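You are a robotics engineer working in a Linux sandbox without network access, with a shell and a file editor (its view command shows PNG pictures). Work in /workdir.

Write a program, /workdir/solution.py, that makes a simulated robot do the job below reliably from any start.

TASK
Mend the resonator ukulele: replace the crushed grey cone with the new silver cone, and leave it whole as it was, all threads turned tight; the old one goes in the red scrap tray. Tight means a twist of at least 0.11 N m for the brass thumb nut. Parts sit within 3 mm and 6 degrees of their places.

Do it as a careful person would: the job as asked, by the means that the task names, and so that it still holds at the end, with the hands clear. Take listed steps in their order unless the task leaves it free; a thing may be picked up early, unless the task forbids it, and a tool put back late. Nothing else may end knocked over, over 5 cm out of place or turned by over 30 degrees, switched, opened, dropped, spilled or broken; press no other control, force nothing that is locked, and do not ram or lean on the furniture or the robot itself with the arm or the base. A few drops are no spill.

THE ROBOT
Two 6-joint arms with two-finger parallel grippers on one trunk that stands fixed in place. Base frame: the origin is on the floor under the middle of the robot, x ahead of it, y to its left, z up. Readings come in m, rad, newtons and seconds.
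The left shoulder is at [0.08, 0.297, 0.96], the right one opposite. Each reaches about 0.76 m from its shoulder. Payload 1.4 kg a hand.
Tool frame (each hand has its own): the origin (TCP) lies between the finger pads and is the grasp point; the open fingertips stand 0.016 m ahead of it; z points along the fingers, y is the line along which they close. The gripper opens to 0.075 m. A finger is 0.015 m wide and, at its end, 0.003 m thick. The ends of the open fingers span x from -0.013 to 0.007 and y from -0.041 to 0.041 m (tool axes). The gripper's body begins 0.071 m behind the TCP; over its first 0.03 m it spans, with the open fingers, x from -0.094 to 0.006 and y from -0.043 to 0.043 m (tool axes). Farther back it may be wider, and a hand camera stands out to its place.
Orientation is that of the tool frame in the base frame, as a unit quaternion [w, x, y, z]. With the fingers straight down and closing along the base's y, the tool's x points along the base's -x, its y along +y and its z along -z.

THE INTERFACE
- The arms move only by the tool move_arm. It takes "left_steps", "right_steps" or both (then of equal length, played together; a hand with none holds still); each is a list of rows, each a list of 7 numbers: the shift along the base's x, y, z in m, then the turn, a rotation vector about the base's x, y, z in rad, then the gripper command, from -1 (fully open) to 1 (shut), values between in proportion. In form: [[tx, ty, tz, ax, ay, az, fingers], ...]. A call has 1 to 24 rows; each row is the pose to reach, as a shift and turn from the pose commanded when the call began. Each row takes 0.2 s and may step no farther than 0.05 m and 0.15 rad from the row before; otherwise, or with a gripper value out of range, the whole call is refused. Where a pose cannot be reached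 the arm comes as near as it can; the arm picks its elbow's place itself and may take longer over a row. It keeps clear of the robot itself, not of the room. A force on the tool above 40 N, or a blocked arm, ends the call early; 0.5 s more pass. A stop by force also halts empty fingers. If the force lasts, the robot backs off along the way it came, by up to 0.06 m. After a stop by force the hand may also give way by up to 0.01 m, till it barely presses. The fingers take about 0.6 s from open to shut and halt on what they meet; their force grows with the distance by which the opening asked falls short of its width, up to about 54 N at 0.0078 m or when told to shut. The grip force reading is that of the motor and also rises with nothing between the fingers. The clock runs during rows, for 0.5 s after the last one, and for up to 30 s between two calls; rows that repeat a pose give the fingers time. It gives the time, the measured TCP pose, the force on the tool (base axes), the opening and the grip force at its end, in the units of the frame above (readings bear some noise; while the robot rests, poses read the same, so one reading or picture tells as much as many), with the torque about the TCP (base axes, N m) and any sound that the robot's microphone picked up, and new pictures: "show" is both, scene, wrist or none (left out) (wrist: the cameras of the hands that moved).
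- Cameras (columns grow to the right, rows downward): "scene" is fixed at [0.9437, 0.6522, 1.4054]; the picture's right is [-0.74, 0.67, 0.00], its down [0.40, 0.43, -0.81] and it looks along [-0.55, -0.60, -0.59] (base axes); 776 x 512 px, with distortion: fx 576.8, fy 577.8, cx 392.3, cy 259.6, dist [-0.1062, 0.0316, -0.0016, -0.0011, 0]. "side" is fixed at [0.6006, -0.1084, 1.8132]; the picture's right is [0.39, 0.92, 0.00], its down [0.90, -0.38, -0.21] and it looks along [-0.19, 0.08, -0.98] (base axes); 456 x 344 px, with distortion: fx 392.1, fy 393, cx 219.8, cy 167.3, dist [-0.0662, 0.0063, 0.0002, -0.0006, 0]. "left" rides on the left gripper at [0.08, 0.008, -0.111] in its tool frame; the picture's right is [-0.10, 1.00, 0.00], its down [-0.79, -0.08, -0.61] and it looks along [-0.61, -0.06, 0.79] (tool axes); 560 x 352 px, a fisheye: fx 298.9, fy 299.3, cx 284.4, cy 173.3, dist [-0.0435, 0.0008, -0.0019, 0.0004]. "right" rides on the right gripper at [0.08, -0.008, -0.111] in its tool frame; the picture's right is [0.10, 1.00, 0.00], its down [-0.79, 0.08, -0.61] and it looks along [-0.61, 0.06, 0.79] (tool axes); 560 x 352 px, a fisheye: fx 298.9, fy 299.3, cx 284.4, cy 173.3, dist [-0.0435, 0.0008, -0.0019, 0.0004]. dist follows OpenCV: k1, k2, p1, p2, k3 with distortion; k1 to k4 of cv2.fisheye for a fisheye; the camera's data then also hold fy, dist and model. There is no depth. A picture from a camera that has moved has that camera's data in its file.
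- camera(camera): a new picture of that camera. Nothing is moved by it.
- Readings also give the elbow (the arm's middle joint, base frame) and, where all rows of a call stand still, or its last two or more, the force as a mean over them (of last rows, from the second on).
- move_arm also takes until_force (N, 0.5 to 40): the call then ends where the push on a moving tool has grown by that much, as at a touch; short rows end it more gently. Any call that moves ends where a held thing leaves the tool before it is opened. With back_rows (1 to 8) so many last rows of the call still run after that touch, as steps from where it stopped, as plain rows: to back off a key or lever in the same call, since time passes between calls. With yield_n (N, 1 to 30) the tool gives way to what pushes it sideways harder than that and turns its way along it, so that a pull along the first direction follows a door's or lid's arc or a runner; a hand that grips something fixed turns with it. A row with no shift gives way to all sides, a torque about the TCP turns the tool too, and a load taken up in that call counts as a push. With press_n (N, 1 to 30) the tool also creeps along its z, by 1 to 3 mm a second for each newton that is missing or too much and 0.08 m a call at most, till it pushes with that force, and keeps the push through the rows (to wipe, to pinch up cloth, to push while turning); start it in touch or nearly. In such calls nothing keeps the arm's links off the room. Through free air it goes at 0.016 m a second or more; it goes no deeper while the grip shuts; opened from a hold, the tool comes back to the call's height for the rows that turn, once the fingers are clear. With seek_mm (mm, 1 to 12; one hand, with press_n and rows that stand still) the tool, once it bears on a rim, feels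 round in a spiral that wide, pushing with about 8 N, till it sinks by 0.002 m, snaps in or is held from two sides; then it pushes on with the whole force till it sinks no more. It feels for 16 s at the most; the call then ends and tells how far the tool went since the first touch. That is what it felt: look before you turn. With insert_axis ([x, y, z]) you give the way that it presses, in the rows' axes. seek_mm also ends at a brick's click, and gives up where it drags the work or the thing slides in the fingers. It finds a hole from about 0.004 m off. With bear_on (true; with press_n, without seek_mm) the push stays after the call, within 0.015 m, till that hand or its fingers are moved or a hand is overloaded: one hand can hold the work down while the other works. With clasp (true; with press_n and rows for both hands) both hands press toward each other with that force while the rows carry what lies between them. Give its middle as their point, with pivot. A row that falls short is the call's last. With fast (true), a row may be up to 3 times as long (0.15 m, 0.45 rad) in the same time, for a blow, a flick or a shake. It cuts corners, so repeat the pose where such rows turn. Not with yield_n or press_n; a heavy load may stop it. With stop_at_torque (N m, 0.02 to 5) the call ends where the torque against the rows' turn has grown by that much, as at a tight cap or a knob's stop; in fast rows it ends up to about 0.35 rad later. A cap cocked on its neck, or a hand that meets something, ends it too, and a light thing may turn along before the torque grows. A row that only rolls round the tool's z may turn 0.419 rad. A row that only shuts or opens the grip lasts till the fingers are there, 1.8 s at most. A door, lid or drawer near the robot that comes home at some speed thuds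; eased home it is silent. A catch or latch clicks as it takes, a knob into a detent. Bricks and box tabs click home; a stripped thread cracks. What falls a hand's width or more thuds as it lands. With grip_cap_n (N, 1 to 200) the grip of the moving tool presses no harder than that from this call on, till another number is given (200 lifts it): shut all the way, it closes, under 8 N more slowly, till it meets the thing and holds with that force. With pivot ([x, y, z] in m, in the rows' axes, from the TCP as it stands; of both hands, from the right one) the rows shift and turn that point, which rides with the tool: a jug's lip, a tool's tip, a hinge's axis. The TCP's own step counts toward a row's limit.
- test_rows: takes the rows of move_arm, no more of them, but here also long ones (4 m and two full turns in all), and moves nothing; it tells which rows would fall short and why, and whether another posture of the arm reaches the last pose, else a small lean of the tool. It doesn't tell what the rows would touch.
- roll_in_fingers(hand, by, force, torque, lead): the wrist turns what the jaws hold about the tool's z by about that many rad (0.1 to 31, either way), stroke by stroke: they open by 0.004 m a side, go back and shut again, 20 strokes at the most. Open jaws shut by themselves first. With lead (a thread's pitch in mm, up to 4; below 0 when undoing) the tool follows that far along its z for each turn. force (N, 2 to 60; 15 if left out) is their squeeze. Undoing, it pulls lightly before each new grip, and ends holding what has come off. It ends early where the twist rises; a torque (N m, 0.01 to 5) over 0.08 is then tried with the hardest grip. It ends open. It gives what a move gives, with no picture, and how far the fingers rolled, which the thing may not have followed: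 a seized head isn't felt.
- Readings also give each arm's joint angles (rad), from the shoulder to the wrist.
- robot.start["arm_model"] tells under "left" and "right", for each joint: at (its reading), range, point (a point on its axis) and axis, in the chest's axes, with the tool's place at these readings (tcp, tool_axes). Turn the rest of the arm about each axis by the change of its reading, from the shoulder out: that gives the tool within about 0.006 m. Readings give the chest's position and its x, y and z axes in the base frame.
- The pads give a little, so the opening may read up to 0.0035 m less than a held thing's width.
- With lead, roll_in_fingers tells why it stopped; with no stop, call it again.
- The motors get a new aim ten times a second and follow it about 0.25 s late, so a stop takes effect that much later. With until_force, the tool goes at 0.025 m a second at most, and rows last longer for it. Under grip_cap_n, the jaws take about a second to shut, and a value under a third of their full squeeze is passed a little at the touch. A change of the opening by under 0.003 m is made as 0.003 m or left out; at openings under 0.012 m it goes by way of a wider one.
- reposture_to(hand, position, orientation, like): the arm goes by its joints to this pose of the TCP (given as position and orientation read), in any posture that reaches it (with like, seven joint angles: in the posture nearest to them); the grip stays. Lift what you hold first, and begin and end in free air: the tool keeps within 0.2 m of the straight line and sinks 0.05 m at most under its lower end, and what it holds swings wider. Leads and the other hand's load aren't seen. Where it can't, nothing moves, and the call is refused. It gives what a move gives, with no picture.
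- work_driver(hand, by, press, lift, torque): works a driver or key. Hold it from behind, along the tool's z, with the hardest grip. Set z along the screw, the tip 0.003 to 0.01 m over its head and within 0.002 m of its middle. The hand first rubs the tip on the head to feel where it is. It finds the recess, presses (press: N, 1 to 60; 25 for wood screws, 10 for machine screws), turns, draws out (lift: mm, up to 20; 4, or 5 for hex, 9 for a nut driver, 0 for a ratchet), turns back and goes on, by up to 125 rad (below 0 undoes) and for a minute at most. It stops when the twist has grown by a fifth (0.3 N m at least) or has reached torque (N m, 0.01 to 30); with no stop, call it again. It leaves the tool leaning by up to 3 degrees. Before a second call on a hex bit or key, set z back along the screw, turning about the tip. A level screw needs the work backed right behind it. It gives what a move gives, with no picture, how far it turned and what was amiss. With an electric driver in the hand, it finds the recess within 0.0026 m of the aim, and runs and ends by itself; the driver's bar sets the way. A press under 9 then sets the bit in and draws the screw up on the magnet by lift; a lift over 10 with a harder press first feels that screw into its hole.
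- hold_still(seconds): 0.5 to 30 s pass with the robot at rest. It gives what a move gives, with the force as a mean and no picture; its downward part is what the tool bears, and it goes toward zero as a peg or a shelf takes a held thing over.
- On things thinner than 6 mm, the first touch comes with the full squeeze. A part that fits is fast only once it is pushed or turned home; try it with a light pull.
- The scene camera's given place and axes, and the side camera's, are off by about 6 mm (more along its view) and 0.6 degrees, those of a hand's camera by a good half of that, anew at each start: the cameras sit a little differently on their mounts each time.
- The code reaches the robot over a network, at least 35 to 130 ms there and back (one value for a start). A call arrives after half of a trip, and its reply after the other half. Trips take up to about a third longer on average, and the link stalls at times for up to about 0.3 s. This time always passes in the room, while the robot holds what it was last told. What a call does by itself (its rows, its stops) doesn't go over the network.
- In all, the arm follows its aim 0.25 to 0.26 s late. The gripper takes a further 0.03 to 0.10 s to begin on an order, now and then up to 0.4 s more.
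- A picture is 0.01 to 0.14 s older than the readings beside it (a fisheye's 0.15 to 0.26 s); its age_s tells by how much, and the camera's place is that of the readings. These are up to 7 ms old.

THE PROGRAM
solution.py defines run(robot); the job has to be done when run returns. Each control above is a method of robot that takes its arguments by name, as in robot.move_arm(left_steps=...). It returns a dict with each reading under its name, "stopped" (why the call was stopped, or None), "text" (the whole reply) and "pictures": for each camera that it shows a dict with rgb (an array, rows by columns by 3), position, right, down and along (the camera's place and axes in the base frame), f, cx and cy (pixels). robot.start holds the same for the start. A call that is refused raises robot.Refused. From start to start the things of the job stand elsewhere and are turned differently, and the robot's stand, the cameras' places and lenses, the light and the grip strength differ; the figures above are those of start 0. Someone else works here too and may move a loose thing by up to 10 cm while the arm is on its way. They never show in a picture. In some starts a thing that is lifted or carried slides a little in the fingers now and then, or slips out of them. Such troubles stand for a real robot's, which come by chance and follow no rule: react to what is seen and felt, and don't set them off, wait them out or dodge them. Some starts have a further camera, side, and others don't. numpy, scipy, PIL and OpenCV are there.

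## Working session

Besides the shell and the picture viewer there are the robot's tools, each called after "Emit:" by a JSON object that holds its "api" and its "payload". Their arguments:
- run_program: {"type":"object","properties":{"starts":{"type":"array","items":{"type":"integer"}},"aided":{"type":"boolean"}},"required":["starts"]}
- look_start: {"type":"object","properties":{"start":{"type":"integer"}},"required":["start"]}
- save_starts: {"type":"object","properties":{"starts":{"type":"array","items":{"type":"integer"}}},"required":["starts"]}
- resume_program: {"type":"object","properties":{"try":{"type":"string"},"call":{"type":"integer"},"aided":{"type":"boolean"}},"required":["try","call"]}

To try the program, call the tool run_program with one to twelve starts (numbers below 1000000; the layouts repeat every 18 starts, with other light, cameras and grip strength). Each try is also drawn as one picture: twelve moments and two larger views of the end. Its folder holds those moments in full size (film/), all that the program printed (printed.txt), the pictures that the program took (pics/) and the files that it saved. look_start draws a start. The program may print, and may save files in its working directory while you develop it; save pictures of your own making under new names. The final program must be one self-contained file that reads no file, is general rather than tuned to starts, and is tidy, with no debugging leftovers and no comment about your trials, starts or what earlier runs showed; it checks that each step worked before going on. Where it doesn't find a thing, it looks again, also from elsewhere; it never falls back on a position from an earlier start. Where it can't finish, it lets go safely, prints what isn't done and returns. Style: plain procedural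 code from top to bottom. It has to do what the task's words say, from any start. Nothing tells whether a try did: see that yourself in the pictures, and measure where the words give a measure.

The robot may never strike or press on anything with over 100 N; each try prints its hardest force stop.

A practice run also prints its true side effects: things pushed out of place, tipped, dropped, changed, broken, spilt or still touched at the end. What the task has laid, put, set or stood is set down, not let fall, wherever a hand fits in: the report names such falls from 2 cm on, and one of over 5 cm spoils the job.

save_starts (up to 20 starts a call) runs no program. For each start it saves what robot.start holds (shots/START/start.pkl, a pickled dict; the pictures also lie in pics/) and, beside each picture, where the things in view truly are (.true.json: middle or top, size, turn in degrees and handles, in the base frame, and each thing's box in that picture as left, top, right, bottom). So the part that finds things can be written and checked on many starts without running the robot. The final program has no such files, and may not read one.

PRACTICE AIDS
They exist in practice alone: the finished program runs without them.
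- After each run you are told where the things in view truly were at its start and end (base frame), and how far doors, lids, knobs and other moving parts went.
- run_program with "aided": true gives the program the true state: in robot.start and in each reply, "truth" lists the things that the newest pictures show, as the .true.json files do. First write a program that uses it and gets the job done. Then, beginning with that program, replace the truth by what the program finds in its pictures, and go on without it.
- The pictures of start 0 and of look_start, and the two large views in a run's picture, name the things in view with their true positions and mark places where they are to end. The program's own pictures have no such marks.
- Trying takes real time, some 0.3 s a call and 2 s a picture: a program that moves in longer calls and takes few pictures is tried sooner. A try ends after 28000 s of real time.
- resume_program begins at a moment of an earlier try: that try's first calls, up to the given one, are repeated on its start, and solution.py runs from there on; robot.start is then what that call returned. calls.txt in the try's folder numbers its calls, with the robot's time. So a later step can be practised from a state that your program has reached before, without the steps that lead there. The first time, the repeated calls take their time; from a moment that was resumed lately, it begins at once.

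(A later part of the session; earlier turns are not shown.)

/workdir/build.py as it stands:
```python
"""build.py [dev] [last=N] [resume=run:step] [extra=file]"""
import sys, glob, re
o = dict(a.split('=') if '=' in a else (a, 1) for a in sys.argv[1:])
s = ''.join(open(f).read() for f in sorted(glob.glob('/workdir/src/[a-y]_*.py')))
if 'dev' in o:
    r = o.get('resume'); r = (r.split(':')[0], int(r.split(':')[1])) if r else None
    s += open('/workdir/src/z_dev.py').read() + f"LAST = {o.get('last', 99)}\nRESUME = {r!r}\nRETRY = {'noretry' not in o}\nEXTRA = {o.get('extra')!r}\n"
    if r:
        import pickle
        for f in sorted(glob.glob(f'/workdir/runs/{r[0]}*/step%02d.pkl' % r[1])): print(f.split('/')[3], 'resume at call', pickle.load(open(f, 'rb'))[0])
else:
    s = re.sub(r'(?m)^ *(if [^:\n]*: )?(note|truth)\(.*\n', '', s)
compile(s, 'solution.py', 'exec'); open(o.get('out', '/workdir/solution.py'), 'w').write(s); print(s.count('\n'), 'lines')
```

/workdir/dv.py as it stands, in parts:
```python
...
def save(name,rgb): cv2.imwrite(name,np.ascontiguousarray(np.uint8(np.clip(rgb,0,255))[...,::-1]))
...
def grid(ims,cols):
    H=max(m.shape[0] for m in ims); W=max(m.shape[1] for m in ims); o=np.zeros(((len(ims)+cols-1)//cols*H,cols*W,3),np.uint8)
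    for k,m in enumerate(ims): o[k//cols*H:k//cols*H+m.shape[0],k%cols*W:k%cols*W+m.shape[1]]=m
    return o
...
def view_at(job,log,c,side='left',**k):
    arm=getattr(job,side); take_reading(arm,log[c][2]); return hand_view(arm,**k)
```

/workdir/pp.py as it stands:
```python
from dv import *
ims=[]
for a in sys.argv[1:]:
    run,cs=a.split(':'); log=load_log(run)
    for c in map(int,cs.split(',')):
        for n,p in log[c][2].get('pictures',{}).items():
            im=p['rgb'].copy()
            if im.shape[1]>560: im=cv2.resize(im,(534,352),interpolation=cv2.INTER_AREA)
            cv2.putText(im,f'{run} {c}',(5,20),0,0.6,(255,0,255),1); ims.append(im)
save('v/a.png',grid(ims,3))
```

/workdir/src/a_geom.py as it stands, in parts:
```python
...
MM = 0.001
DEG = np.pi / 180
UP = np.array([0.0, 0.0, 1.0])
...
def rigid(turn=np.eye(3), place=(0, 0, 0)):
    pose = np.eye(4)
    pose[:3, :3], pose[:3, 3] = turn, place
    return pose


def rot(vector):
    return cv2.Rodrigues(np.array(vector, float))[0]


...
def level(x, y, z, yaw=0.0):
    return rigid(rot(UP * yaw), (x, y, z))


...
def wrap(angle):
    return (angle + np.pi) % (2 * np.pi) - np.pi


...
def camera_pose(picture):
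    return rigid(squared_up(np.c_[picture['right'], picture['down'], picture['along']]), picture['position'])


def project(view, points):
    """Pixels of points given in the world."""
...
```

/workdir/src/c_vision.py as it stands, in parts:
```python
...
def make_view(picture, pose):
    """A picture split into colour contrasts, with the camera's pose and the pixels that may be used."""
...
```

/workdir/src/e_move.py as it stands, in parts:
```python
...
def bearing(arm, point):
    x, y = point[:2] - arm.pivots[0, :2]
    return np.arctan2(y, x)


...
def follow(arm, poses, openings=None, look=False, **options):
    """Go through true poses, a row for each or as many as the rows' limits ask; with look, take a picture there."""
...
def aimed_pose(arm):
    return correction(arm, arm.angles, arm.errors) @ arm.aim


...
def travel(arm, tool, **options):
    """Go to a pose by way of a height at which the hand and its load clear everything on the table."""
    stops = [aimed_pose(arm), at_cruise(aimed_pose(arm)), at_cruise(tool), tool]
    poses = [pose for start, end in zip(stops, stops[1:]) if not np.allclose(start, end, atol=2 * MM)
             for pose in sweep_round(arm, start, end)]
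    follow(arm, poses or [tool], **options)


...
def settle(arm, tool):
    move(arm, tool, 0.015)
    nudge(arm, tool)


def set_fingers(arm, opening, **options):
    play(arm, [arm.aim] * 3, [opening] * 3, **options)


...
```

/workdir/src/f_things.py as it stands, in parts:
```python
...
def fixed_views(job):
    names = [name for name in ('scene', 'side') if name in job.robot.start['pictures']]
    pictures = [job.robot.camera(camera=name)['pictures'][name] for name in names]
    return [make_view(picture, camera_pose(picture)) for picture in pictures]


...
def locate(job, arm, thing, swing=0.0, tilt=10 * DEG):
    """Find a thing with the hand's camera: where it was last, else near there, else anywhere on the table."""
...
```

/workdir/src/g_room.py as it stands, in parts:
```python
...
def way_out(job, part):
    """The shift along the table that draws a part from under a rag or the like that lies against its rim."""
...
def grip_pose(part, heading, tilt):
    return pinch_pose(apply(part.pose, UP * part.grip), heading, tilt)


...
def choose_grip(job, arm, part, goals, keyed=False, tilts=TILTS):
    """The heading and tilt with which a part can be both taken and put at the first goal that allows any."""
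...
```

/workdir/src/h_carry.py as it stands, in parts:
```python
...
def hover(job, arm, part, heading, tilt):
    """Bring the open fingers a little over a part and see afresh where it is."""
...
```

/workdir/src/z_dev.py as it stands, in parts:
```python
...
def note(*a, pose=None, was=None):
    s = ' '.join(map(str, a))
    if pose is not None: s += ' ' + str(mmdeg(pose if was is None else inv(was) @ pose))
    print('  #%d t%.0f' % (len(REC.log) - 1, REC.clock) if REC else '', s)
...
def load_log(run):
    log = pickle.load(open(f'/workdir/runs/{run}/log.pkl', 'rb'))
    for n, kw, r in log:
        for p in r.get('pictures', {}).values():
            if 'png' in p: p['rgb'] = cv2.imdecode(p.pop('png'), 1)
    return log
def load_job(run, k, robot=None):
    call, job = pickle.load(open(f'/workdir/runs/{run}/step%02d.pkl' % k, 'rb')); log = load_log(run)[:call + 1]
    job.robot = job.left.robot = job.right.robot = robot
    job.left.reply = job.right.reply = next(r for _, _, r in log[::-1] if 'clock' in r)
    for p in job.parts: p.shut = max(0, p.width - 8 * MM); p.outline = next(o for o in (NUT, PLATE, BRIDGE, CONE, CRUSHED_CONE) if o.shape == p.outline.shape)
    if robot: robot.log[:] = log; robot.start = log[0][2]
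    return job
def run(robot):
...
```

Emit:
{"api": "run_program", "payload": {"starts": [1,4,8,12,14], "aided": true}}

```text
start 1: the program ran to its end; ended at 96 s after 39 calls; force stops 0; side effects: ck cloth was pushed out of place; ru cone is still touched; picture: runs/028_start1/film.png
truly, at the start (base frame, m): teal resonator ukulele body middle [0.485, 0.203, 0.774], turned -64.0 degrees; new silver cone middle [0.229, 0.313, 0.759], turned -42.0 degrees; round wooden bridge middle [0.468, 0.237, 0.813], turned -64.0 degrees; silver cover plate middle [0.468, 0.236, 0.813], turned -64.0 degrees; brass thumb nut middle [0.431, 0.313, 0.805], turned -64.0 degrees; brass thumb nut middle [0.55, 0.216, 0.805], turned -64.0 degrees; brass thumb nut middle [0.433, 0.159, 0.805], turned -64.0 degrees; crushed grey cone middle [0.468, 0.236, 0.792], turned -64.0 degrees; scrap top [0.603, -0.118, 0.744], turned -41.0 degrees; polishing cloth middle [0.293, 0.477, 0.76], its own corners [[0.328, 0.454, 0.741], [0.331, 0.543, 0.741], [0.35, 0.45, 0.765], [0.182, 0.414, 0.741]], 22% lying open; wax tin middle [0.458, 0.589, 0.76], turned -45.0 degrees; white spray cap middle [0.398, 0.649, 0.759], turned -45.0 degrees; red scrap tray middle [0.603, -0.118, 0.754], turned -41.0 degrees; lemon oil middle [0.521, 0.645, 0.778], turned -45.0 degrees; black tone knob middle [0.117, 0.643, 0.756], turned -45.0 degrees; knurled cap nut middle [0.163, 0.686, 0.754], turned -45.0 degrees
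truly, at the end (base frame, m): teal resonator ukulele body middle [0.485, 0.203, 0.774], turned -64.0 degrees; new silver cone middle [0.233, 0.233, 0.872], turned -42.0 degrees; round wooden bridge middle [0.468, 0.237, 0.813], turned -64.0 degrees; silver cover plate middle [0.468, 0.236, 0.813], turned -64.0 degrees; brass thumb nut middle [0.431, 0.313, 0.805], turned -64.0 degrees; brass thumb nut middle [0.55, 0.216, 0.805], turned -64.0 degrees; brass thumb nut middle [0.433, 0.159, 0.805], turned -64.0 degrees; crushed grey cone middle [0.468, 0.236, 0.792], turned -64.0 degrees; scrap top [0.603, -0.118, 0.744], turned -41.0 degrees; polishing cloth middle [0.269, 0.415, 0.771], its own corners [[0.314, 0.438, 0.741], [0.329, 0.534, 0.741], [0.326, 0.386, 0.756], [0.185, 0.309, 0.844]], 25% lying open; wax tin middle [0.458, 0.589, 0.76], turned -45.0 degrees; black tone knob middle [0.117, 0.643, 0.756], turned -45.0 degrees
END call 22 t 78.7 real 218

start 4: the program ran to its end; ended at 98 s after 39 calls; force stops 0; side effects: ck cloth was pushed out of place; ru cone is still touched; picture: runs/028_start4/film.png
truly, at the start (base frame, m): teal resonator ukulele body middle [0.451, 0.112, 0.774], turned -98.0 degrees; new silver cone middle [0.49, 0.363, 0.759], turned -90.0 degrees; round wooden bridge middle [0.456, 0.149, 0.813], turned -98.0 degrees; silver cover plate middle [0.456, 0.149, 0.813], turned -98.0 degrees; brass thumb nut middle [0.468, 0.234, 0.805], turned -98.0 degrees; brass thumb nut middle [0.513, 0.086, 0.805], turned -98.0 degrees; brass thumb nut middle [0.384, 0.104, 0.805], turned -98.0 degrees; crushed grey cone middle [0.456, 0.149, 0.792], turned -98.0 degrees; scrap top [0.424, -0.226, 0.744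], turned -80.0 degrees; red scrap tray middle [0.424, -0.226, 0.754], turned -80.0 degrees; brass baseplate middle [0.6, -0.202, 0.747], turned -90.0 degrees
truly, at the end (base frame, m): teal resonator ukulele body middle [0.451, 0.112, 0.774], turned -98.0 degrees; new silver cone middle [0.428, 0.31, 0.867], turned -90.0 degrees; round wooden bridge middle [0.456, 0.149, 0.813], turned -98.0 degrees; silver cover plate middle [0.456, 0.149, 0.813], turned -98.0 degrees; brass thumb nut middle [0.468, 0.234, 0.805], turned -98.0 degrees; brass thumb nut middle [0.513, 0.086, 0.805], turned -98.0 degrees; brass thumb nut middle [0.384, 0.104, 0.805], turned -98.0 degrees; crushed grey cone middle [0.456, 0.149, 0.792], turned -98.0 degrees; scrap top [0.424, -0.226, 0.744], turned -80.0 degrees; polishing cloth middle [0.581, 0.401, 0.774], its own corners [[0.613, 0.396, 0.741], [0.704, 0.446, 0.741], [0.605, 0.343, 0.767], [0.465, 0.387, 0.824]], 24% lying open; red scrap tray middle [0.424, -0.226, 0.754], turned -80.0 degrees; steel pole piece middle [0.584, -0.491, 0.759], turned -90.0 degrees; steel pole piece middle [0.584, -0.525, 0.759], turned -90.0 degrees; steel pole piece middle [0.584, -0.559, 0.759], turned -90.0 degrees; steel pole piece middle [0.584, -0.593, 0.759], turned -90.0 degrees; pole block middle [0.602, -0.542, 0.747], turned -90.0 degrees
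END call 22 t 79.1 real 213

start 8: the program ran to its end; ended at 96 s after 39 calls; force stops 0; side effects: ck cloth was pushed out of place; ru cone is still touched; picture: runs/028_start8/film.png
truly, at the start (base frame, m): teal resonator ukulele body middle [0.455, 0.149, 0.774], turned -126.0 degrees; new silver cone middle [0.34, 0.413, 0.759], turned -90.0 degrees; round wooden bridge middle [0.477, 0.179, 0.813], turned -126.0 degrees; silver cover plate middle [0.477, 0.179, 0.813], turned -126.0 degrees; brass thumb nut middle [0.526, 0.248, 0.805], turned -126.0 degrees; brass thumb nut middle [0.497, 0.097, 0.805], turned -126.0 degrees; brass thumb nut middle [0.392, 0.173, 0.805], turned -126.0 degrees; crushed grey cone middle [0.477, 0.179, 0.792], turned -126.0 degrees; scrap top [0.278, -0.208, 0.744], turned -78.0 degrees; red scrap tray middle [0.278, -0.208, 0.754], turned -78.0 degrees; brass baseplate middle [0.45, -0.152, 0.747], turned -90.0 degrees; wound coil middle [0.535, -0.142, 0.746], turned -90.0 degrees; polishing cloth middle [0.494, 0.48, 0.76], its own corners [[0.503, 0.44, 0.741], [0.568, 0.5, 0.741], [0.515, 0.421, 0.765], [0.372, 0.514, 0.741]], 22% lying open; wound coil middle [0.593, -0.142, 0.746], turned -90.0 degrees
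truly, at the end (base frame, m): teal resonator ukulele body middle [0.455, 0.149, 0.774], turned -126.0 degrees; new silver cone middle [0.28, 0.359, 0.866], turned -90.0 degrees; round wooden bridge middle [0.477, 0.179, 0.813], turned -126.0 degrees; silver cover plate middle [0.477, 0.179, 0.813], turned -126.0 degrees; brass thumb nut middle [0.526, 0.248, 0.805], turned -126.0 degrees; brass thumb nut middle [0.497, 0.097, 0.805], turned -126.0 degrees; brass thumb nut middle [0.392, 0.173, 0.805], turned -126.0 degrees; crushed grey cone middle [0.477, 0.179, 0.792], turned -126.0 degrees; scrap top [0.278, -0.208, 0.744], turned -78.0 degrees; polishing cloth middle [0.437, 0.453, 0.776], its own corners [[0.484, 0.437, 0.741], [0.559, 0.495, 0.741], [0.463, 0.396, 0.776], [0.32, 0.438, 0.823]], 24% lying open; steel pole piece middle [0.434, -0.441, 0.759], turned -90.0 degrees; steel pole piece middle [0.434, -0.475, 0.759], turned -90.0 degrees; steel pole piece middle [0.434, -0.509, 0.759], turned -90.0 degrees; steel pole piece middle [0.434, -0.543, 0.759], turned -90.0 degrees; pole block middle [0.452, -0.492, 0.747], turned -90.0 degrees; steel pole piece middle [0.47, -0.441, 0.759], turned -90.0 degrees
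END call 22 t 78.3 real 208

start 12: the program ran to its end; ended at 98 s after 39 calls; force stops 0; side effects: ru cone is still touched; picture: runs/028_start12/film.png
truly, at the start (base frame, m): teal resonator ukulele body middle [0.451, 0.112, 0.774], turned -55.0 degrees; new silver cone middle [0.238, 0.243, 0.759], turned -45.0 degrees; round wooden bridge middle [0.429, 0.143, 0.813], turned -55.0 degrees; silver cover plate middle [0.429, 0.143, 0.813], turned -55.0 degrees; brass thumb nut middle [0.38, 0.212, 0.805], turned -55.0 degrees; brass thumb nut middle [0.514, 0.135, 0.805], turned -55.0 degrees; brass thumb nut middle [0.408, 0.06, 0.805], turned -55.0 degrees; crushed grey cone middle [0.429, 0.143, 0.792], turned -55.0 degrees; scrap top [0.593, -0.19, 0.744], turned -60.0 degrees; polishing cloth middle [0.293, 0.406, 0.76], its own corners [[0.328, 0.383, 0.741], [0.331, 0.473, 0.741], [0.35, 0.379, 0.765], [0.182, 0.344, 0.741]], 22% lying open; red scrap tray middle [0.593, -0.19, 0.754], turned -60.0 degrees
truly, at the end (base frame, m): teal resonator ukulele body middle [0.451, 0.112, 0.774], turned -55.0 degrees; new silver cone middle [0.265, 0.168, 0.868], turned -45.0 degrees; round wooden bridge middle [0.429, 0.143, 0.813], turned -55.0 degrees; silver cover plate middle [0.429, 0.143, 0.813], turned -55.0 degrees; brass thumb nut middle [0.38, 0.212, 0.805], turned -55.0 degrees; brass thumb nut middle [0.514, 0.135, 0.805], turned -55.0 degrees; brass thumb nut middle [0.408, 0.06, 0.805], turned -55.0 degrees; crushed grey cone middle [0.429, 0.143, 0.792], turned -55.0 degrees; scrap top [0.593, -0.19, 0.744], turned -60.0 degrees; polishing cloth middle [0.293, 0.406, 0.76], its own corners [[0.328,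 0.383, 0.741], [0.331, 0.473, 0.741], [0.35, 0.379, 0.765], [0.183, 0.344, 0.741]], 22% lying open; wax tin middle [0.458, 0.518, 0.76], turned -45.0 degrees; white spray cap middle [0.398, 0.578, 0.759], turned -45.0 degrees
END call 22 t 79.2 real 194

start 14: the program ran to its end; ended at 98 s after 39 calls; force stops 0; side effects: ck cloth was pushed out of place; ru cone is still touched; picture: runs/028_start14/film.png
truly, at the start (base frame, m): teal resonator ukulele body middle [0.479, 0.128, 0.774], turned -91.0 degrees; new silver cone middle [0.49, 0.363, 0.759], turned -90.0 degrees; round wooden bridge middle [0.48, 0.165, 0.813], turned -91.0 degrees; silver cover plate middle [0.48, 0.165, 0.813], turned -91.0 degrees; brass thumb nut middle [0.481, 0.25, 0.805], turned -91.0 degrees; brass thumb nut middle [0.544, 0.11, 0.805], turned -91.0 degrees; brass thumb nut middle [0.414, 0.112, 0.805], turned -91.0 degrees; crushed grey cone middle [0.48, 0.165, 0.792], turned -91.0 degrees; scrap top [0.448, -0.288, 0.744], turned -88.0 degrees; red scrap tray middle [0.448, -0.288, 0.754], turned -88.0 degrees; brass baseplate middle [0.6, -0.202, 0.747], turned -90.0 degrees; polishing cloth middle [0.644, 0.43, 0.76], its own corners [[0.653, 0.39, 0.741], [0.718, 0.45, 0.741], [0.666, 0.371, 0.765], [0.522, 0.464, 0.741]], 22% lying open
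truly, at the end (base frame, m): teal resonator ukulele body middle [0.479, 0.128, 0.774], turned -91.0 degrees; new silver cone middle [0.414, 0.333, 0.867], turned -91.0 degrees; round wooden bridge middle [0.48, 0.165, 0.813], turned -91.0 degrees; silver cover plate middle [0.48, 0.165, 0.813], turned -91.0 degrees; brass thumb nut middle [0.481, 0.25, 0.805], turned -91.0 degrees; brass thumb nut middle [0.544, 0.11, 0.805], turned -91.0 degrees; brass thumb nut middle [0.414, 0.112, 0.805], turned -91.0 degrees; crushed grey cone middle [0.48, 0.165, 0.792], turned -91.0 degrees; scrap top [0.448, -0.288, 0.744], turned -88.0 degrees; polishing cloth middle [0.574, 0.411, 0.775], its own corners [[0.633, 0.391, 0.741], [0.701, 0.44, 0.741], [0.59, 0.351, 0.769], [0.457, 0.412, 0.825]], 24% lying open; red scrap tray middle [0.448, -0.288, 0.754], turned -88.0 degrees; steel pole piece middle [0.584, -0.491, 0.759], turned -90.0 degrees; steel pole piece middle [0.584, -0.525, 0.759], turned -90.0 degrees; steel pole piece middle [0.584, -0.559, 0.759], turned -90.0 degrees; steel pole piece middle [0.584, -0.593, 0.759], turned -90.0 degrees; pole block middle [0.602, -0.543, 0.747], turned -90.0 degrees
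END call 22 t 79.0 real 209
```

```bash
cd /workdir && grep -h DONE runs/028_start{1,4,14}/notes.txt | cut -c1-150; python3 pp.py 028_start4:24,25,30,32,34,36,38 028_start14:30,34
```

```text
  #23 t79 DONE shift [  1. -40.] [235.  313.9] [([0.293, 0.477, 0.76], None)]
  #31 t89 DONE 0.4 [([0.292, 0.473, 0.76], None)]
  #33 t91 DONE 0.7 [([0.292, 0.47, 0.758], None)]
  #35 t93 DONE 1 [([0.289, 0.467, 0.758], None)]
  #37 t94 DONE up [([0.289, 0.466, 0.759], None)]
  #39 t96 DONE away [([0.269, 0.415, 0.771], None)]
  #23 t79 DONE shift [-30.3 -26.1] [479.3 364.6] [([0.644, 0.43, 0.76], None)]
  #31 t91 DONE 0.4 [([0.642, 0.428, 0.759], None)]
  #33 t92 DONE 0.7 [([0.639, 0.425, 0.758], None)]
  #35 t94 DONE 1 [([0.636, 0.424, 0.758], None)]
  #37 t96 DONE up [([0.636, 0.424, 0.759], None)]
  #39 t98 DONE away [([0.581, 0.401, 0.774], None)]
  #23 t79 DONE shift [-37.2 -14.6] [495.4 366.7] [([0.644, 0.43, 0.76], None)]
  #31 t90 DONE 0.4 [([0.642, 0.428, 0.759], None)]
  #33 t92 DONE 0.7 [([0.639, 0.426, 0.758], None)]
  #35 t94 DONE 1 [([0.635, 0.427, 0.758], None)]
  #37 t96 DONE up [([0.635, 0.427, 0.759], None)]
  #39 t98 DONE away [([0.574, 0.411, 0.775], None)]
```

View /workdir/v/a.png

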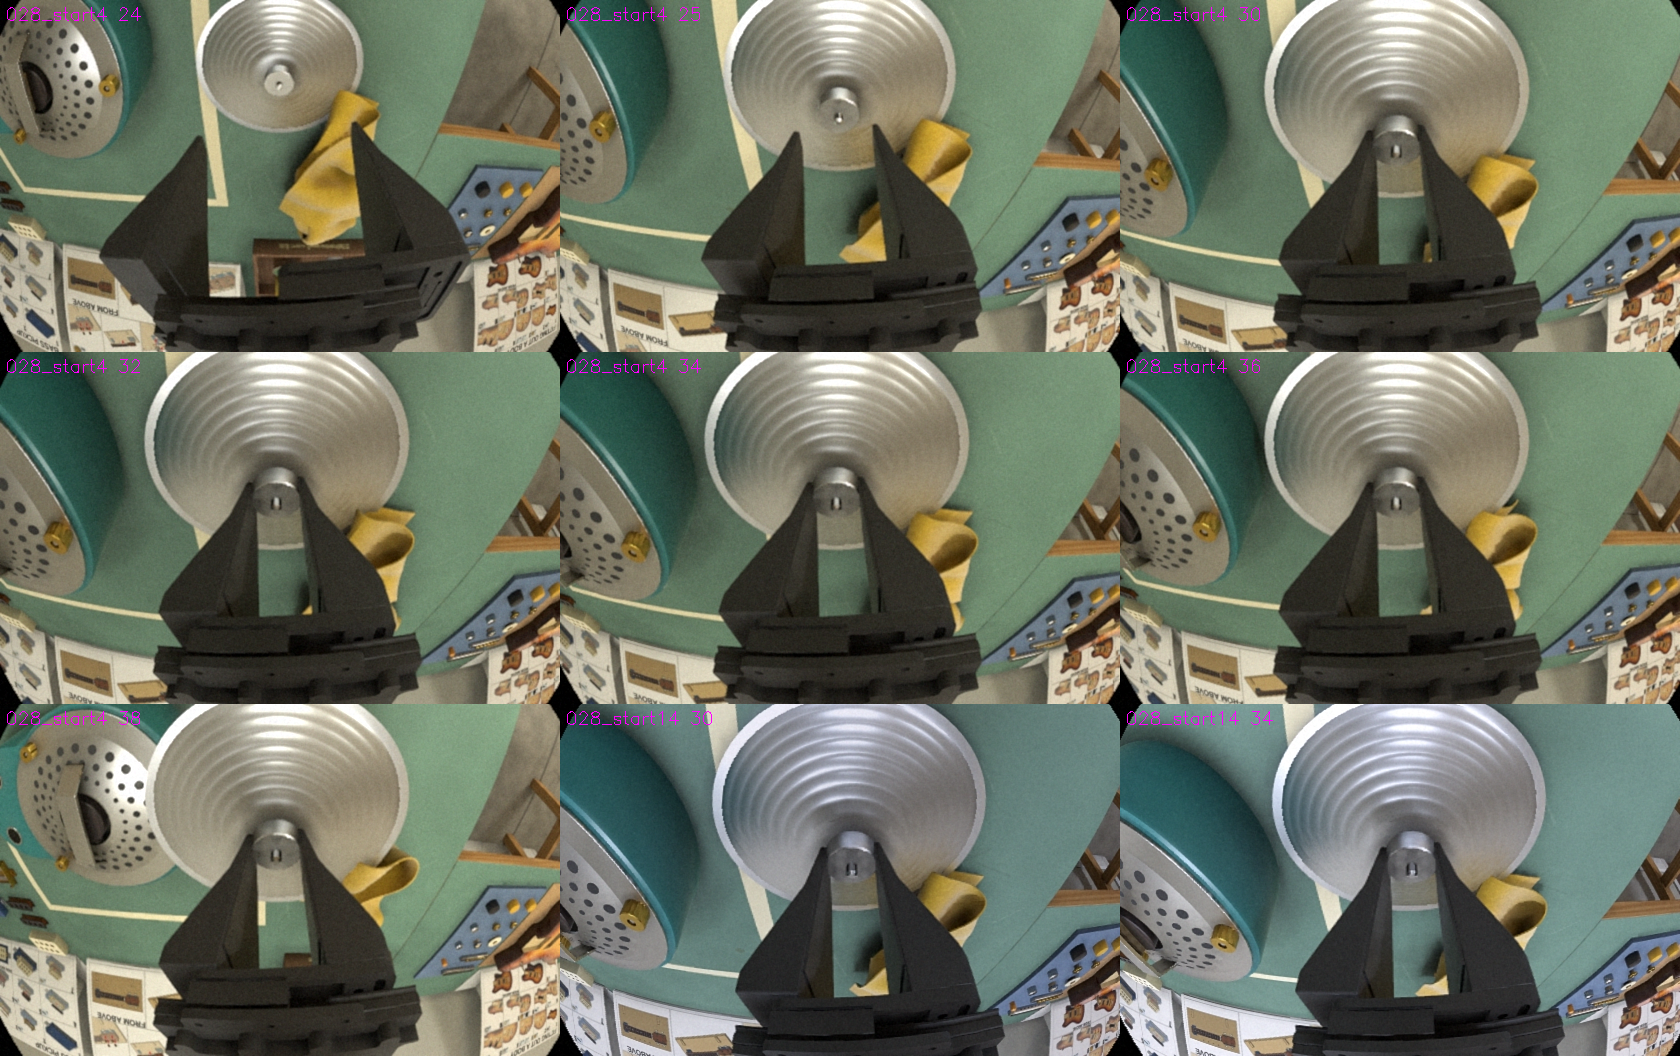

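```bash
cd /workdir && cat > t53.py <<'E'
from dv import *
ims=[]
def crop(run,c,cam,x,y,w=70,sc=3):
    im=load_log(run)[c][2]['pictures'][cam]['rgb']; im=cv2.copyMakeBorder(im,w,w,w,w,0); im=im[y:y+2*w,x:x+2*w]
    im=cv2.resize(im,(420,420),interpolation=cv2.INTER_CUBIC); cv2.putText(im,f'{run[:3]} {run[9:]} {c}',(5,20),0,0.6,(255,0,255),1); ims.append(im)
job=load_job('028_start4',1); log=load_log('028_start4')
P=np.array([0.545,0.42,0.745])
for c in (15,16,17,18):
    r=log[c][2]
    if 'left' in r.get('pictures',{}):
        v=view_at(job,log,c); u=project(v,P).round().astype(int); print(c,u)
for c,p in ((23,P),(31,P-[.012,.01,0]),(35,P-[.03,.026,0]),(39,P-[.06,.052,-.105])):
    pic=log[c][2]['pictures']['scene']; u=project(make_view(pic,camera_pose(pic)),p).round().astype(int); crop('028_start4',c,'scene',*u,w=45)
crop('028_start4',24,'left',345,105,50); crop('028_start4',25,'left',365,140,50); crop('028_start4',34,'left',375,180,50); crop('028_start4',38,'left',375,180,50)
for c in (159,161,163,165): crop('026_start4',c,'left',420,150,130)
save('v/a.png',grid(ims,4))
E
python3 t53.py
```

```text
16 [ 177 -185]
17 [331 -67]
18 [360 153]
```

View /workdir/v/a.png

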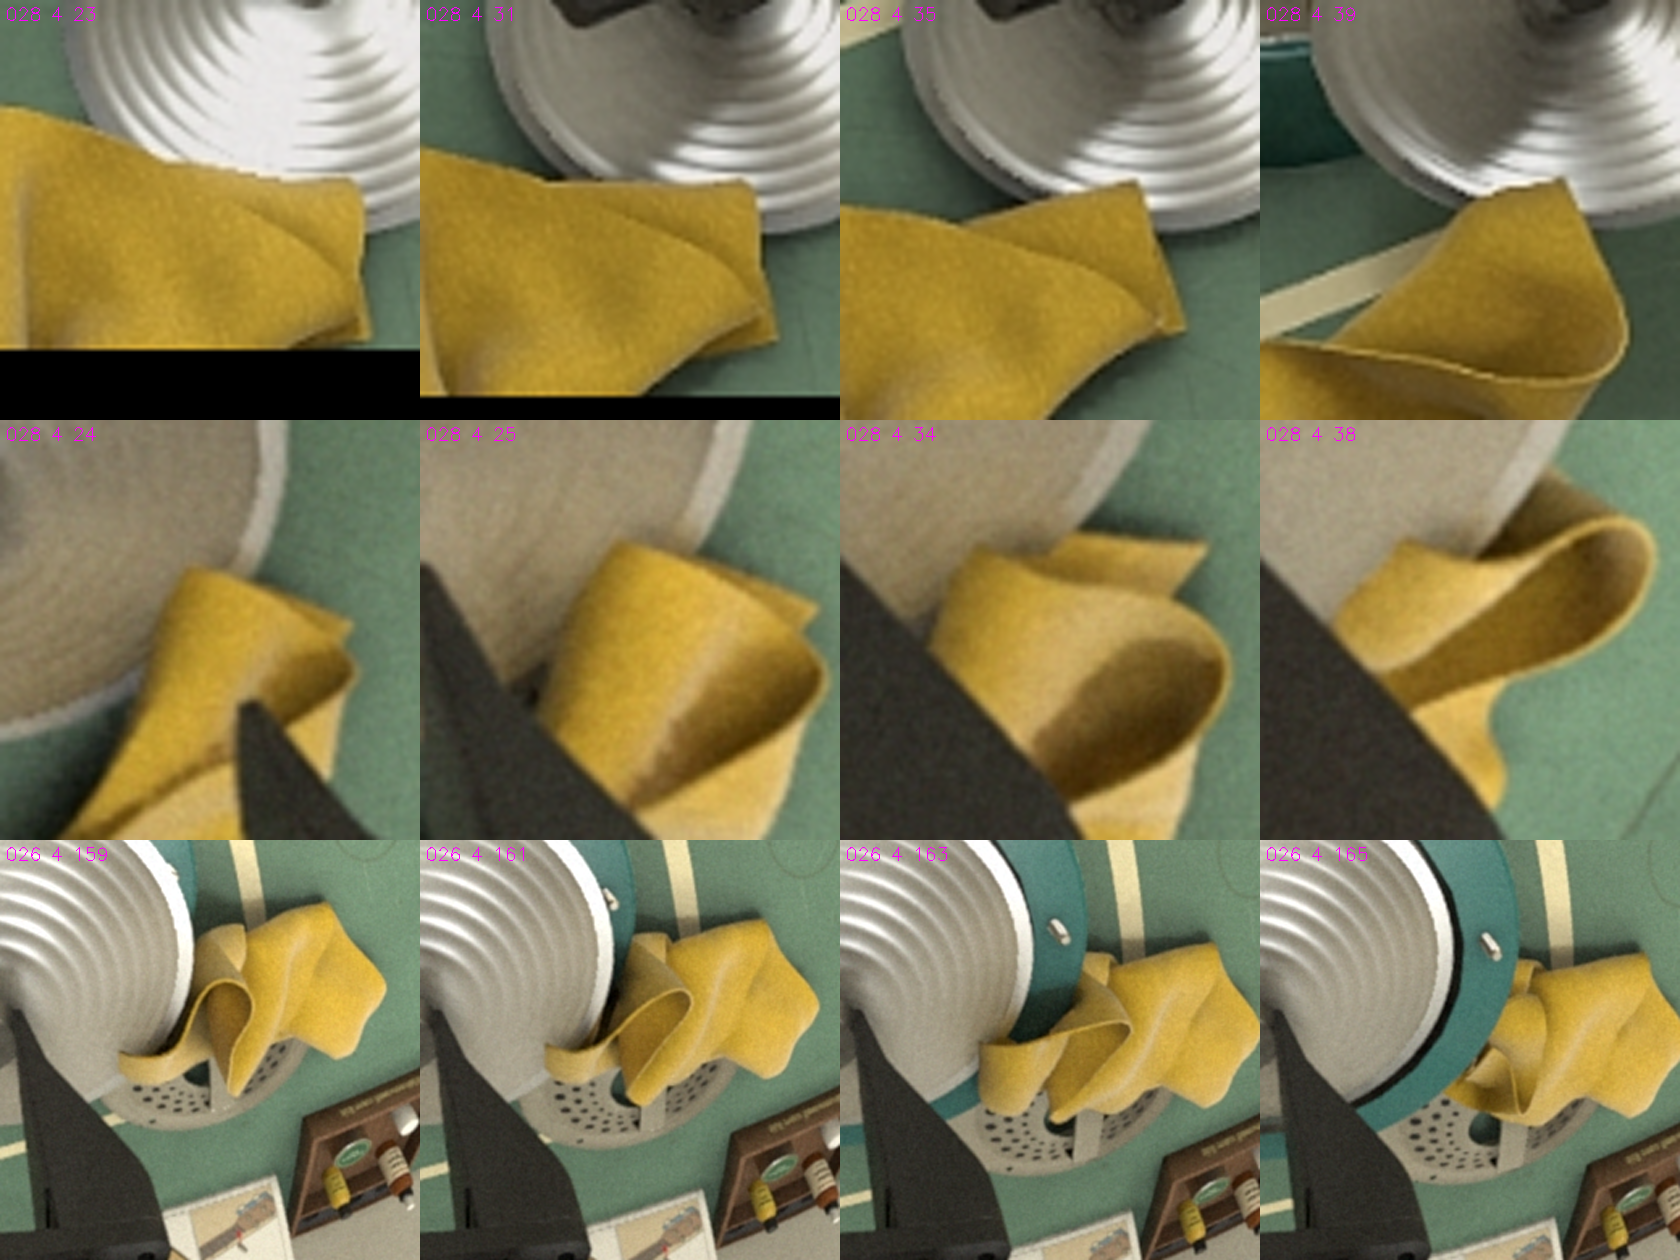

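```bash
cd /workdir && cat > x3.py <<'E'
import os
q = open('/workdir/queue.txt').read().split(); which = q[0]; open('/workdir/queue.txt', 'w').write(' '.join(q[1:]))
arm, cone = job.left, job.new_cone
def tc(w):
    r = job.robot.camera(camera='scene'); t = [t for t in r.get('truth', []) if 'cloth' in t['name']]
    note('END', which, w, t and t[0]['centre'], t and t[0].get('foot_top_z'), arm.reply['left_ft_force'])
shift = way_out(job, cone); u = shift[:3, 3] / norm(shift[:3, 3])
grip = choose_grip(job, arm, cone, [cone.pose, shift @ cone.pose])
locate(job, arm, cone, wrap(grip.heading - bearing(arm, cone.pose[:3, 3])))
hover(job, arm, cone, grip.heading, grip.tilt)
tool = grip_pose(cone, grip.heading, grip.tilt); settle(arm, tool); set_fingers(arm, cone.shut)
tool = aimed_pose(arm); c = cone.pose[:3, 3]
def P(away=0, up=0, spin=0, tip=0):
    return level(*c + u * away * MM + UP * up * MM) @ rigid(rot(np.cross(u, UP) * tip * DEG)) @ level(0, 0, 0, spin * DEG) @ level(*-c) @ tool
if which == 'press':
    follow(arm, [P(0, -2), P(0, -4), P(0, -4)]); tc('pressed')
    follow(arm, [P(a, -4) for a in np.linspace(4, 40, 10)], look=True)
if which == 'pressspin':
    follow(arm, [P(0, -2), P(0, -4), P(0, -4)])
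    follow(arm, [P(a, -4, 15 * np.sin(k * 0.8)) for k, a in enumerate(np.linspace(2, 40, 20))], look=True)
if which == 'jerk':
    follow(arm, [P(0, 5)] * 2 + [P(45, 5), P(45, 5), P(0, 5), P(0, 5)] * 4 + [P(40, 5)], fast=True, look=True)
if which == 'spin':
    follow(arm, [P(10, 5), P(30, 5)] + [P(30, 5, s) for s in (12, 25, 0, -25, 0, 25, 0, -25, 0, 25, 0, -25, 0)], fast=True, look=True)
if which == 'shake':
    follow(arm, [P(0, 30), P(-20, 70), P(-30, 110)] + [P(-30, z) for z in (190, 190, 90, 90) * 4], fast=True, look=True)
tc('after')
travel(arm, P(70, 110), look=True); tc('away')
E
echo "press pressspin jerk spin shake" > queue.txt; python3 build.py dev last=0 noretry resume=028_start4:1 extra=x3.py
```

```text
028_start4 resume at call 22
1570 lines
```

Emit:
{"api": "resume_program", "payload": {"try": "028_start4", "call": 22, "aided": true}}

```text
start 4: the program ran to its end; ended at 94 s after 11 calls; force stops 0; side effects: ru cone is still touched; picture: runs/029_start4/film.png
truly, at the start (base frame, m): teal resonator ukulele body middle [0.451, 0.112, 0.774], turned -98.0 degrees; new silver cone middle [0.49, 0.363, 0.759], turned -90.0 degrees; round wooden bridge middle [0.456, 0.149, 0.813], turned -98.0 degrees; silver cover plate middle [0.456, 0.149, 0.813], turned -98.0 degrees; brass thumb nut middle [0.468, 0.234, 0.805], turned -98.0 degrees; brass thumb nut middle [0.513, 0.086, 0.805], turned -98.0 degrees; brass thumb nut middle [0.384, 0.104, 0.805], turned -98.0 degrees; crushed grey cone middle [0.456, 0.149, 0.792], turned -98.0 degrees; scrap top [0.424, -0.226, 0.744], turned -80.0 degrees; red scrap tray middle [0.424, -0.226, 0.754], turned -80.0 degrees; brass baseplate middle [0.6, -0.202, 0.747],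 turned -90.0 degrees
truly, at the end (base frame, m): teal resonator ukulele body middle [0.451, 0.112, 0.774], turned -98.0 degrees; new silver cone middle [0.435, 0.316, 0.868], turned -92.0 degrees; round wooden bridge middle [0.456, 0.149, 0.813], turned -98.0 degrees; silver cover plate middle [0.456, 0.149, 0.813], turned -98.0 degrees; brass thumb nut middle [0.468, 0.234, 0.805], turned -98.0 degrees; brass thumb nut middle [0.513, 0.086, 0.805], turned -98.0 degrees; brass thumb nut middle [0.384, 0.104, 0.805], turned -98.0 degrees; crushed grey cone middle [0.456, 0.149, 0.792], turned -98.0 degrees; scrap top [0.424, -0.226, 0.744], turned -80.0 degrees; polishing cloth middle [0.641, 0.426, 0.758], its own corners [[0.653, 0.39, 0.741], [0.718, 0.45, 0.741], [0.668, 0.369, 0.756], [0.513, 0.451, 0.742]], 23% lying open; red scrap tray middle [0.424, -0.226, 0.754], turned -80.0 degrees; steel pole piece middle [0.584, -0.491, 0.759], turned -90.0 degrees; steel pole piece middle [0.584, -0.525, 0.759], turned -90.0 degrees; steel pole piece middle [0.584, -0.559, 0.759], turned -90.0 degrees; steel pole piece middle [0.584, -0.593, 0.759], turned -90.0 degrees; pole block middle [0.602, -0.542, 0.747], turned -90.0 degrees
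END call 22 t 0 real 0
  #29 t89 END press pressed [0.644, 0.43, 0.76] None [1.0, 0.4, 3.1]
  #31 t92 END press after [0.641, 0.426, 0.758] None [2.8, 1.9, 4.9]
  #33 t94 END press away [0.641, 0.426, 0.758] None [0.8, -0.3, 0.2]
```

```bash
cd /workdir && python3 - <<'E'
s=open('x3.py').read()
s=s.replace("tc('after')","""if which[0] == 'p' and which[1].isdigit():
    n, d = map(int, which[1:].split('_'))
    follow(arm, [P(0, -2), P(0, -d), P(0, -d)] + [P(a, -d) for a in np.arange(4, n + 1, 4)], look=True)
tc('after')""")
open('x3.py','w').write(s)
E
echo "p20_4 p28_4 p28_7" > queue.txt
```

```text
(no output)
```

Emit:
{"api": "resume_program", "payload": {"try": "028_start4", "call": 22, "aided": true}}

```text
start 4: the program ran to its end; ended at 93 s after 9 calls; force stops 0; side effects: ck cloth was pushed out of place; ru cone is still touched; picture: runs/030_start4/film.png
truly, at the start (base frame, m): teal resonator ukulele body middle [0.451, 0.112, 0.774], turned -98.0 degrees; new silver cone middle [0.49, 0.363, 0.759], turned -90.0 degrees; round wooden bridge middle [0.456, 0.149, 0.813], turned -98.0 degrees; silver cover plate middle [0.456, 0.149, 0.813], turned -98.0 degrees; brass thumb nut middle [0.468, 0.234, 0.805], turned -98.0 degrees; brass thumb nut middle [0.513, 0.086, 0.805], turned -98.0 degrees; brass thumb nut middle [0.384, 0.104, 0.805], turned -98.0 degrees; crushed grey cone middle [0.456, 0.149, 0.792], turned -98.0 degrees; scrap top [0.424, -0.226, 0.744], turned -80.0 degrees; red scrap tray middle [0.424, -0.226, 0.754], turned -80.0 degrees; brass baseplate middle [0.6, -0.202, 0.747], turned -90.0 degrees
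truly, at the end (base frame, m): teal resonator ukulele body middle [0.451, 0.112, 0.774], turned -98.0 degrees; new silver cone middle [0.439, 0.32, 0.867], turned -91.0 degrees; round wooden bridge middle [0.456, 0.149, 0.813], turned -98.0 degrees; silver cover plate middle [0.456, 0.149, 0.813], turned -98.0 degrees; brass thumb nut middle [0.468, 0.234, 0.805], turned -98.0 degrees; brass thumb nut middle [0.513, 0.086, 0.805], turned -98.0 degrees; brass thumb nut middle [0.384, 0.104, 0.805], turned -98.0 degrees; crushed grey cone middle [0.456, 0.149, 0.792], turned -98.0 degrees; scrap top [0.424, -0.226, 0.744], turned -80.0 degrees; polishing cloth middle [0.585, 0.415, 0.772], its own corners [[0.647, 0.389, 0.75], [0.709, 0.443, 0.741], [0.599, 0.352, 0.755], [0.467, 0.423, 0.844]], 23% lying open; red scrap tray middle [0.424, -0.226, 0.754], turned -80.0 degrees; steel pole piece middle [0.584, -0.491, 0.759], turned -90.0 degrees; steel pole piece middle [0.584, -0.525, 0.759], turned -90.0 degrees; steel pole piece middle [0.584, -0.559, 0.759], turned -90.0 degrees; steel pole piece middle [0.584, -0.593, 0.759], turned -90.0 degrees; pole block middle [0.602, -0.542, 0.747], turned -90.0 degrees
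END call 22 t 0 real 0
  #29 t90 END p20_4 after [0.644, 0.43, 0.76] None [1.5, 0.3, 3.1]
  #31 t92 END p20_4 away [0.585, 0.415, 0.772] None [2.4, 1.1, 0.6]
```

Emit:
{"api": "resume_program", "payload": {"try": "028_start4", "call": 22, "aided": true}}

```text
start 4: the program ran to its end; ended at 93 s after 9 calls; force stops 0; side effects: ru cone is still touched; picture: runs/031_start4/film.png
truly, at the start (base frame, m): teal resonator ukulele body middle [0.451, 0.112, 0.774], turned -98.0 degrees; new silver cone middle [0.49, 0.363, 0.759], turned -90.0 degrees; round wooden bridge middle [0.456, 0.149, 0.813], turned -98.0 degrees; silver cover plate middle [0.456, 0.149, 0.813], turned -98.0 degrees; brass thumb nut middle [0.468, 0.234, 0.805], turned -98.0 degrees; brass thumb nut middle [0.513, 0.086, 0.805], turned -98.0 degrees; brass thumb nut middle [0.384, 0.104, 0.805], turned -98.0 degrees; crushed grey cone middle [0.456, 0.149, 0.792], turned -98.0 degrees; scrap top [0.424, -0.226, 0.744], turned -80.0 degrees; red scrap tray middle [0.424, -0.226, 0.754], turned -80.0 degrees; brass baseplate middle [0.6, -0.202, 0.747], turned -90.0 degrees
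truly, at the end (base frame, m): teal resonator ukulele body middle [0.451, 0.112, 0.774], turned -98.0 degrees; new silver cone middle [0.439, 0.32, 0.868], turned -90.0 degrees; round wooden bridge middle [0.456, 0.149, 0.813], turned -98.0 degrees; silver cover plate middle [0.456, 0.149, 0.813], turned -98.0 degrees; brass thumb nut middle [0.468, 0.234, 0.805], turned -98.0 degrees; brass thumb nut middle [0.513, 0.086, 0.805], turned -98.0 degrees; brass thumb nut middle [0.384, 0.104, 0.805], turned -98.0 degrees; crushed grey cone middle [0.456, 0.149, 0.792], turned -98.0 degrees; scrap top [0.424, -0.226, 0.744], turned -80.0 degrees; polishing cloth middle [0.644, 0.43, 0.76], its own corners [[0.653, 0.39, 0.741], [0.718, 0.45, 0.741], [0.666, 0.371, 0.764], [0.521, 0.462, 0.741]], 22% lying open; red scrap tray middle [0.424, -0.226, 0.754], turned -80.0 degrees; steel pole piece middle [0.584, -0.491, 0.759], turned -90.0 degrees; steel pole piece middle [0.584, -0.525, 0.759], turned -90.0 degrees; steel pole piece middle [0.584, -0.559, 0.759], turned -90.0 degrees; steel pole piece middle [0.584, -0.593, 0.759], turned -90.0 degrees; pole block middle [0.602, -0.542, 0.747], turned -90.0 degrees
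END call 22 t 0 real 0
  #29 t91 END p28_4 after [0.644, 0.43, 0.76] None [1.4, 0.1, 1.5]
  #31 t93 END p28_4 away [0.644, 0.43, 0.76] None [1.1, 1.1, 0.4]
```

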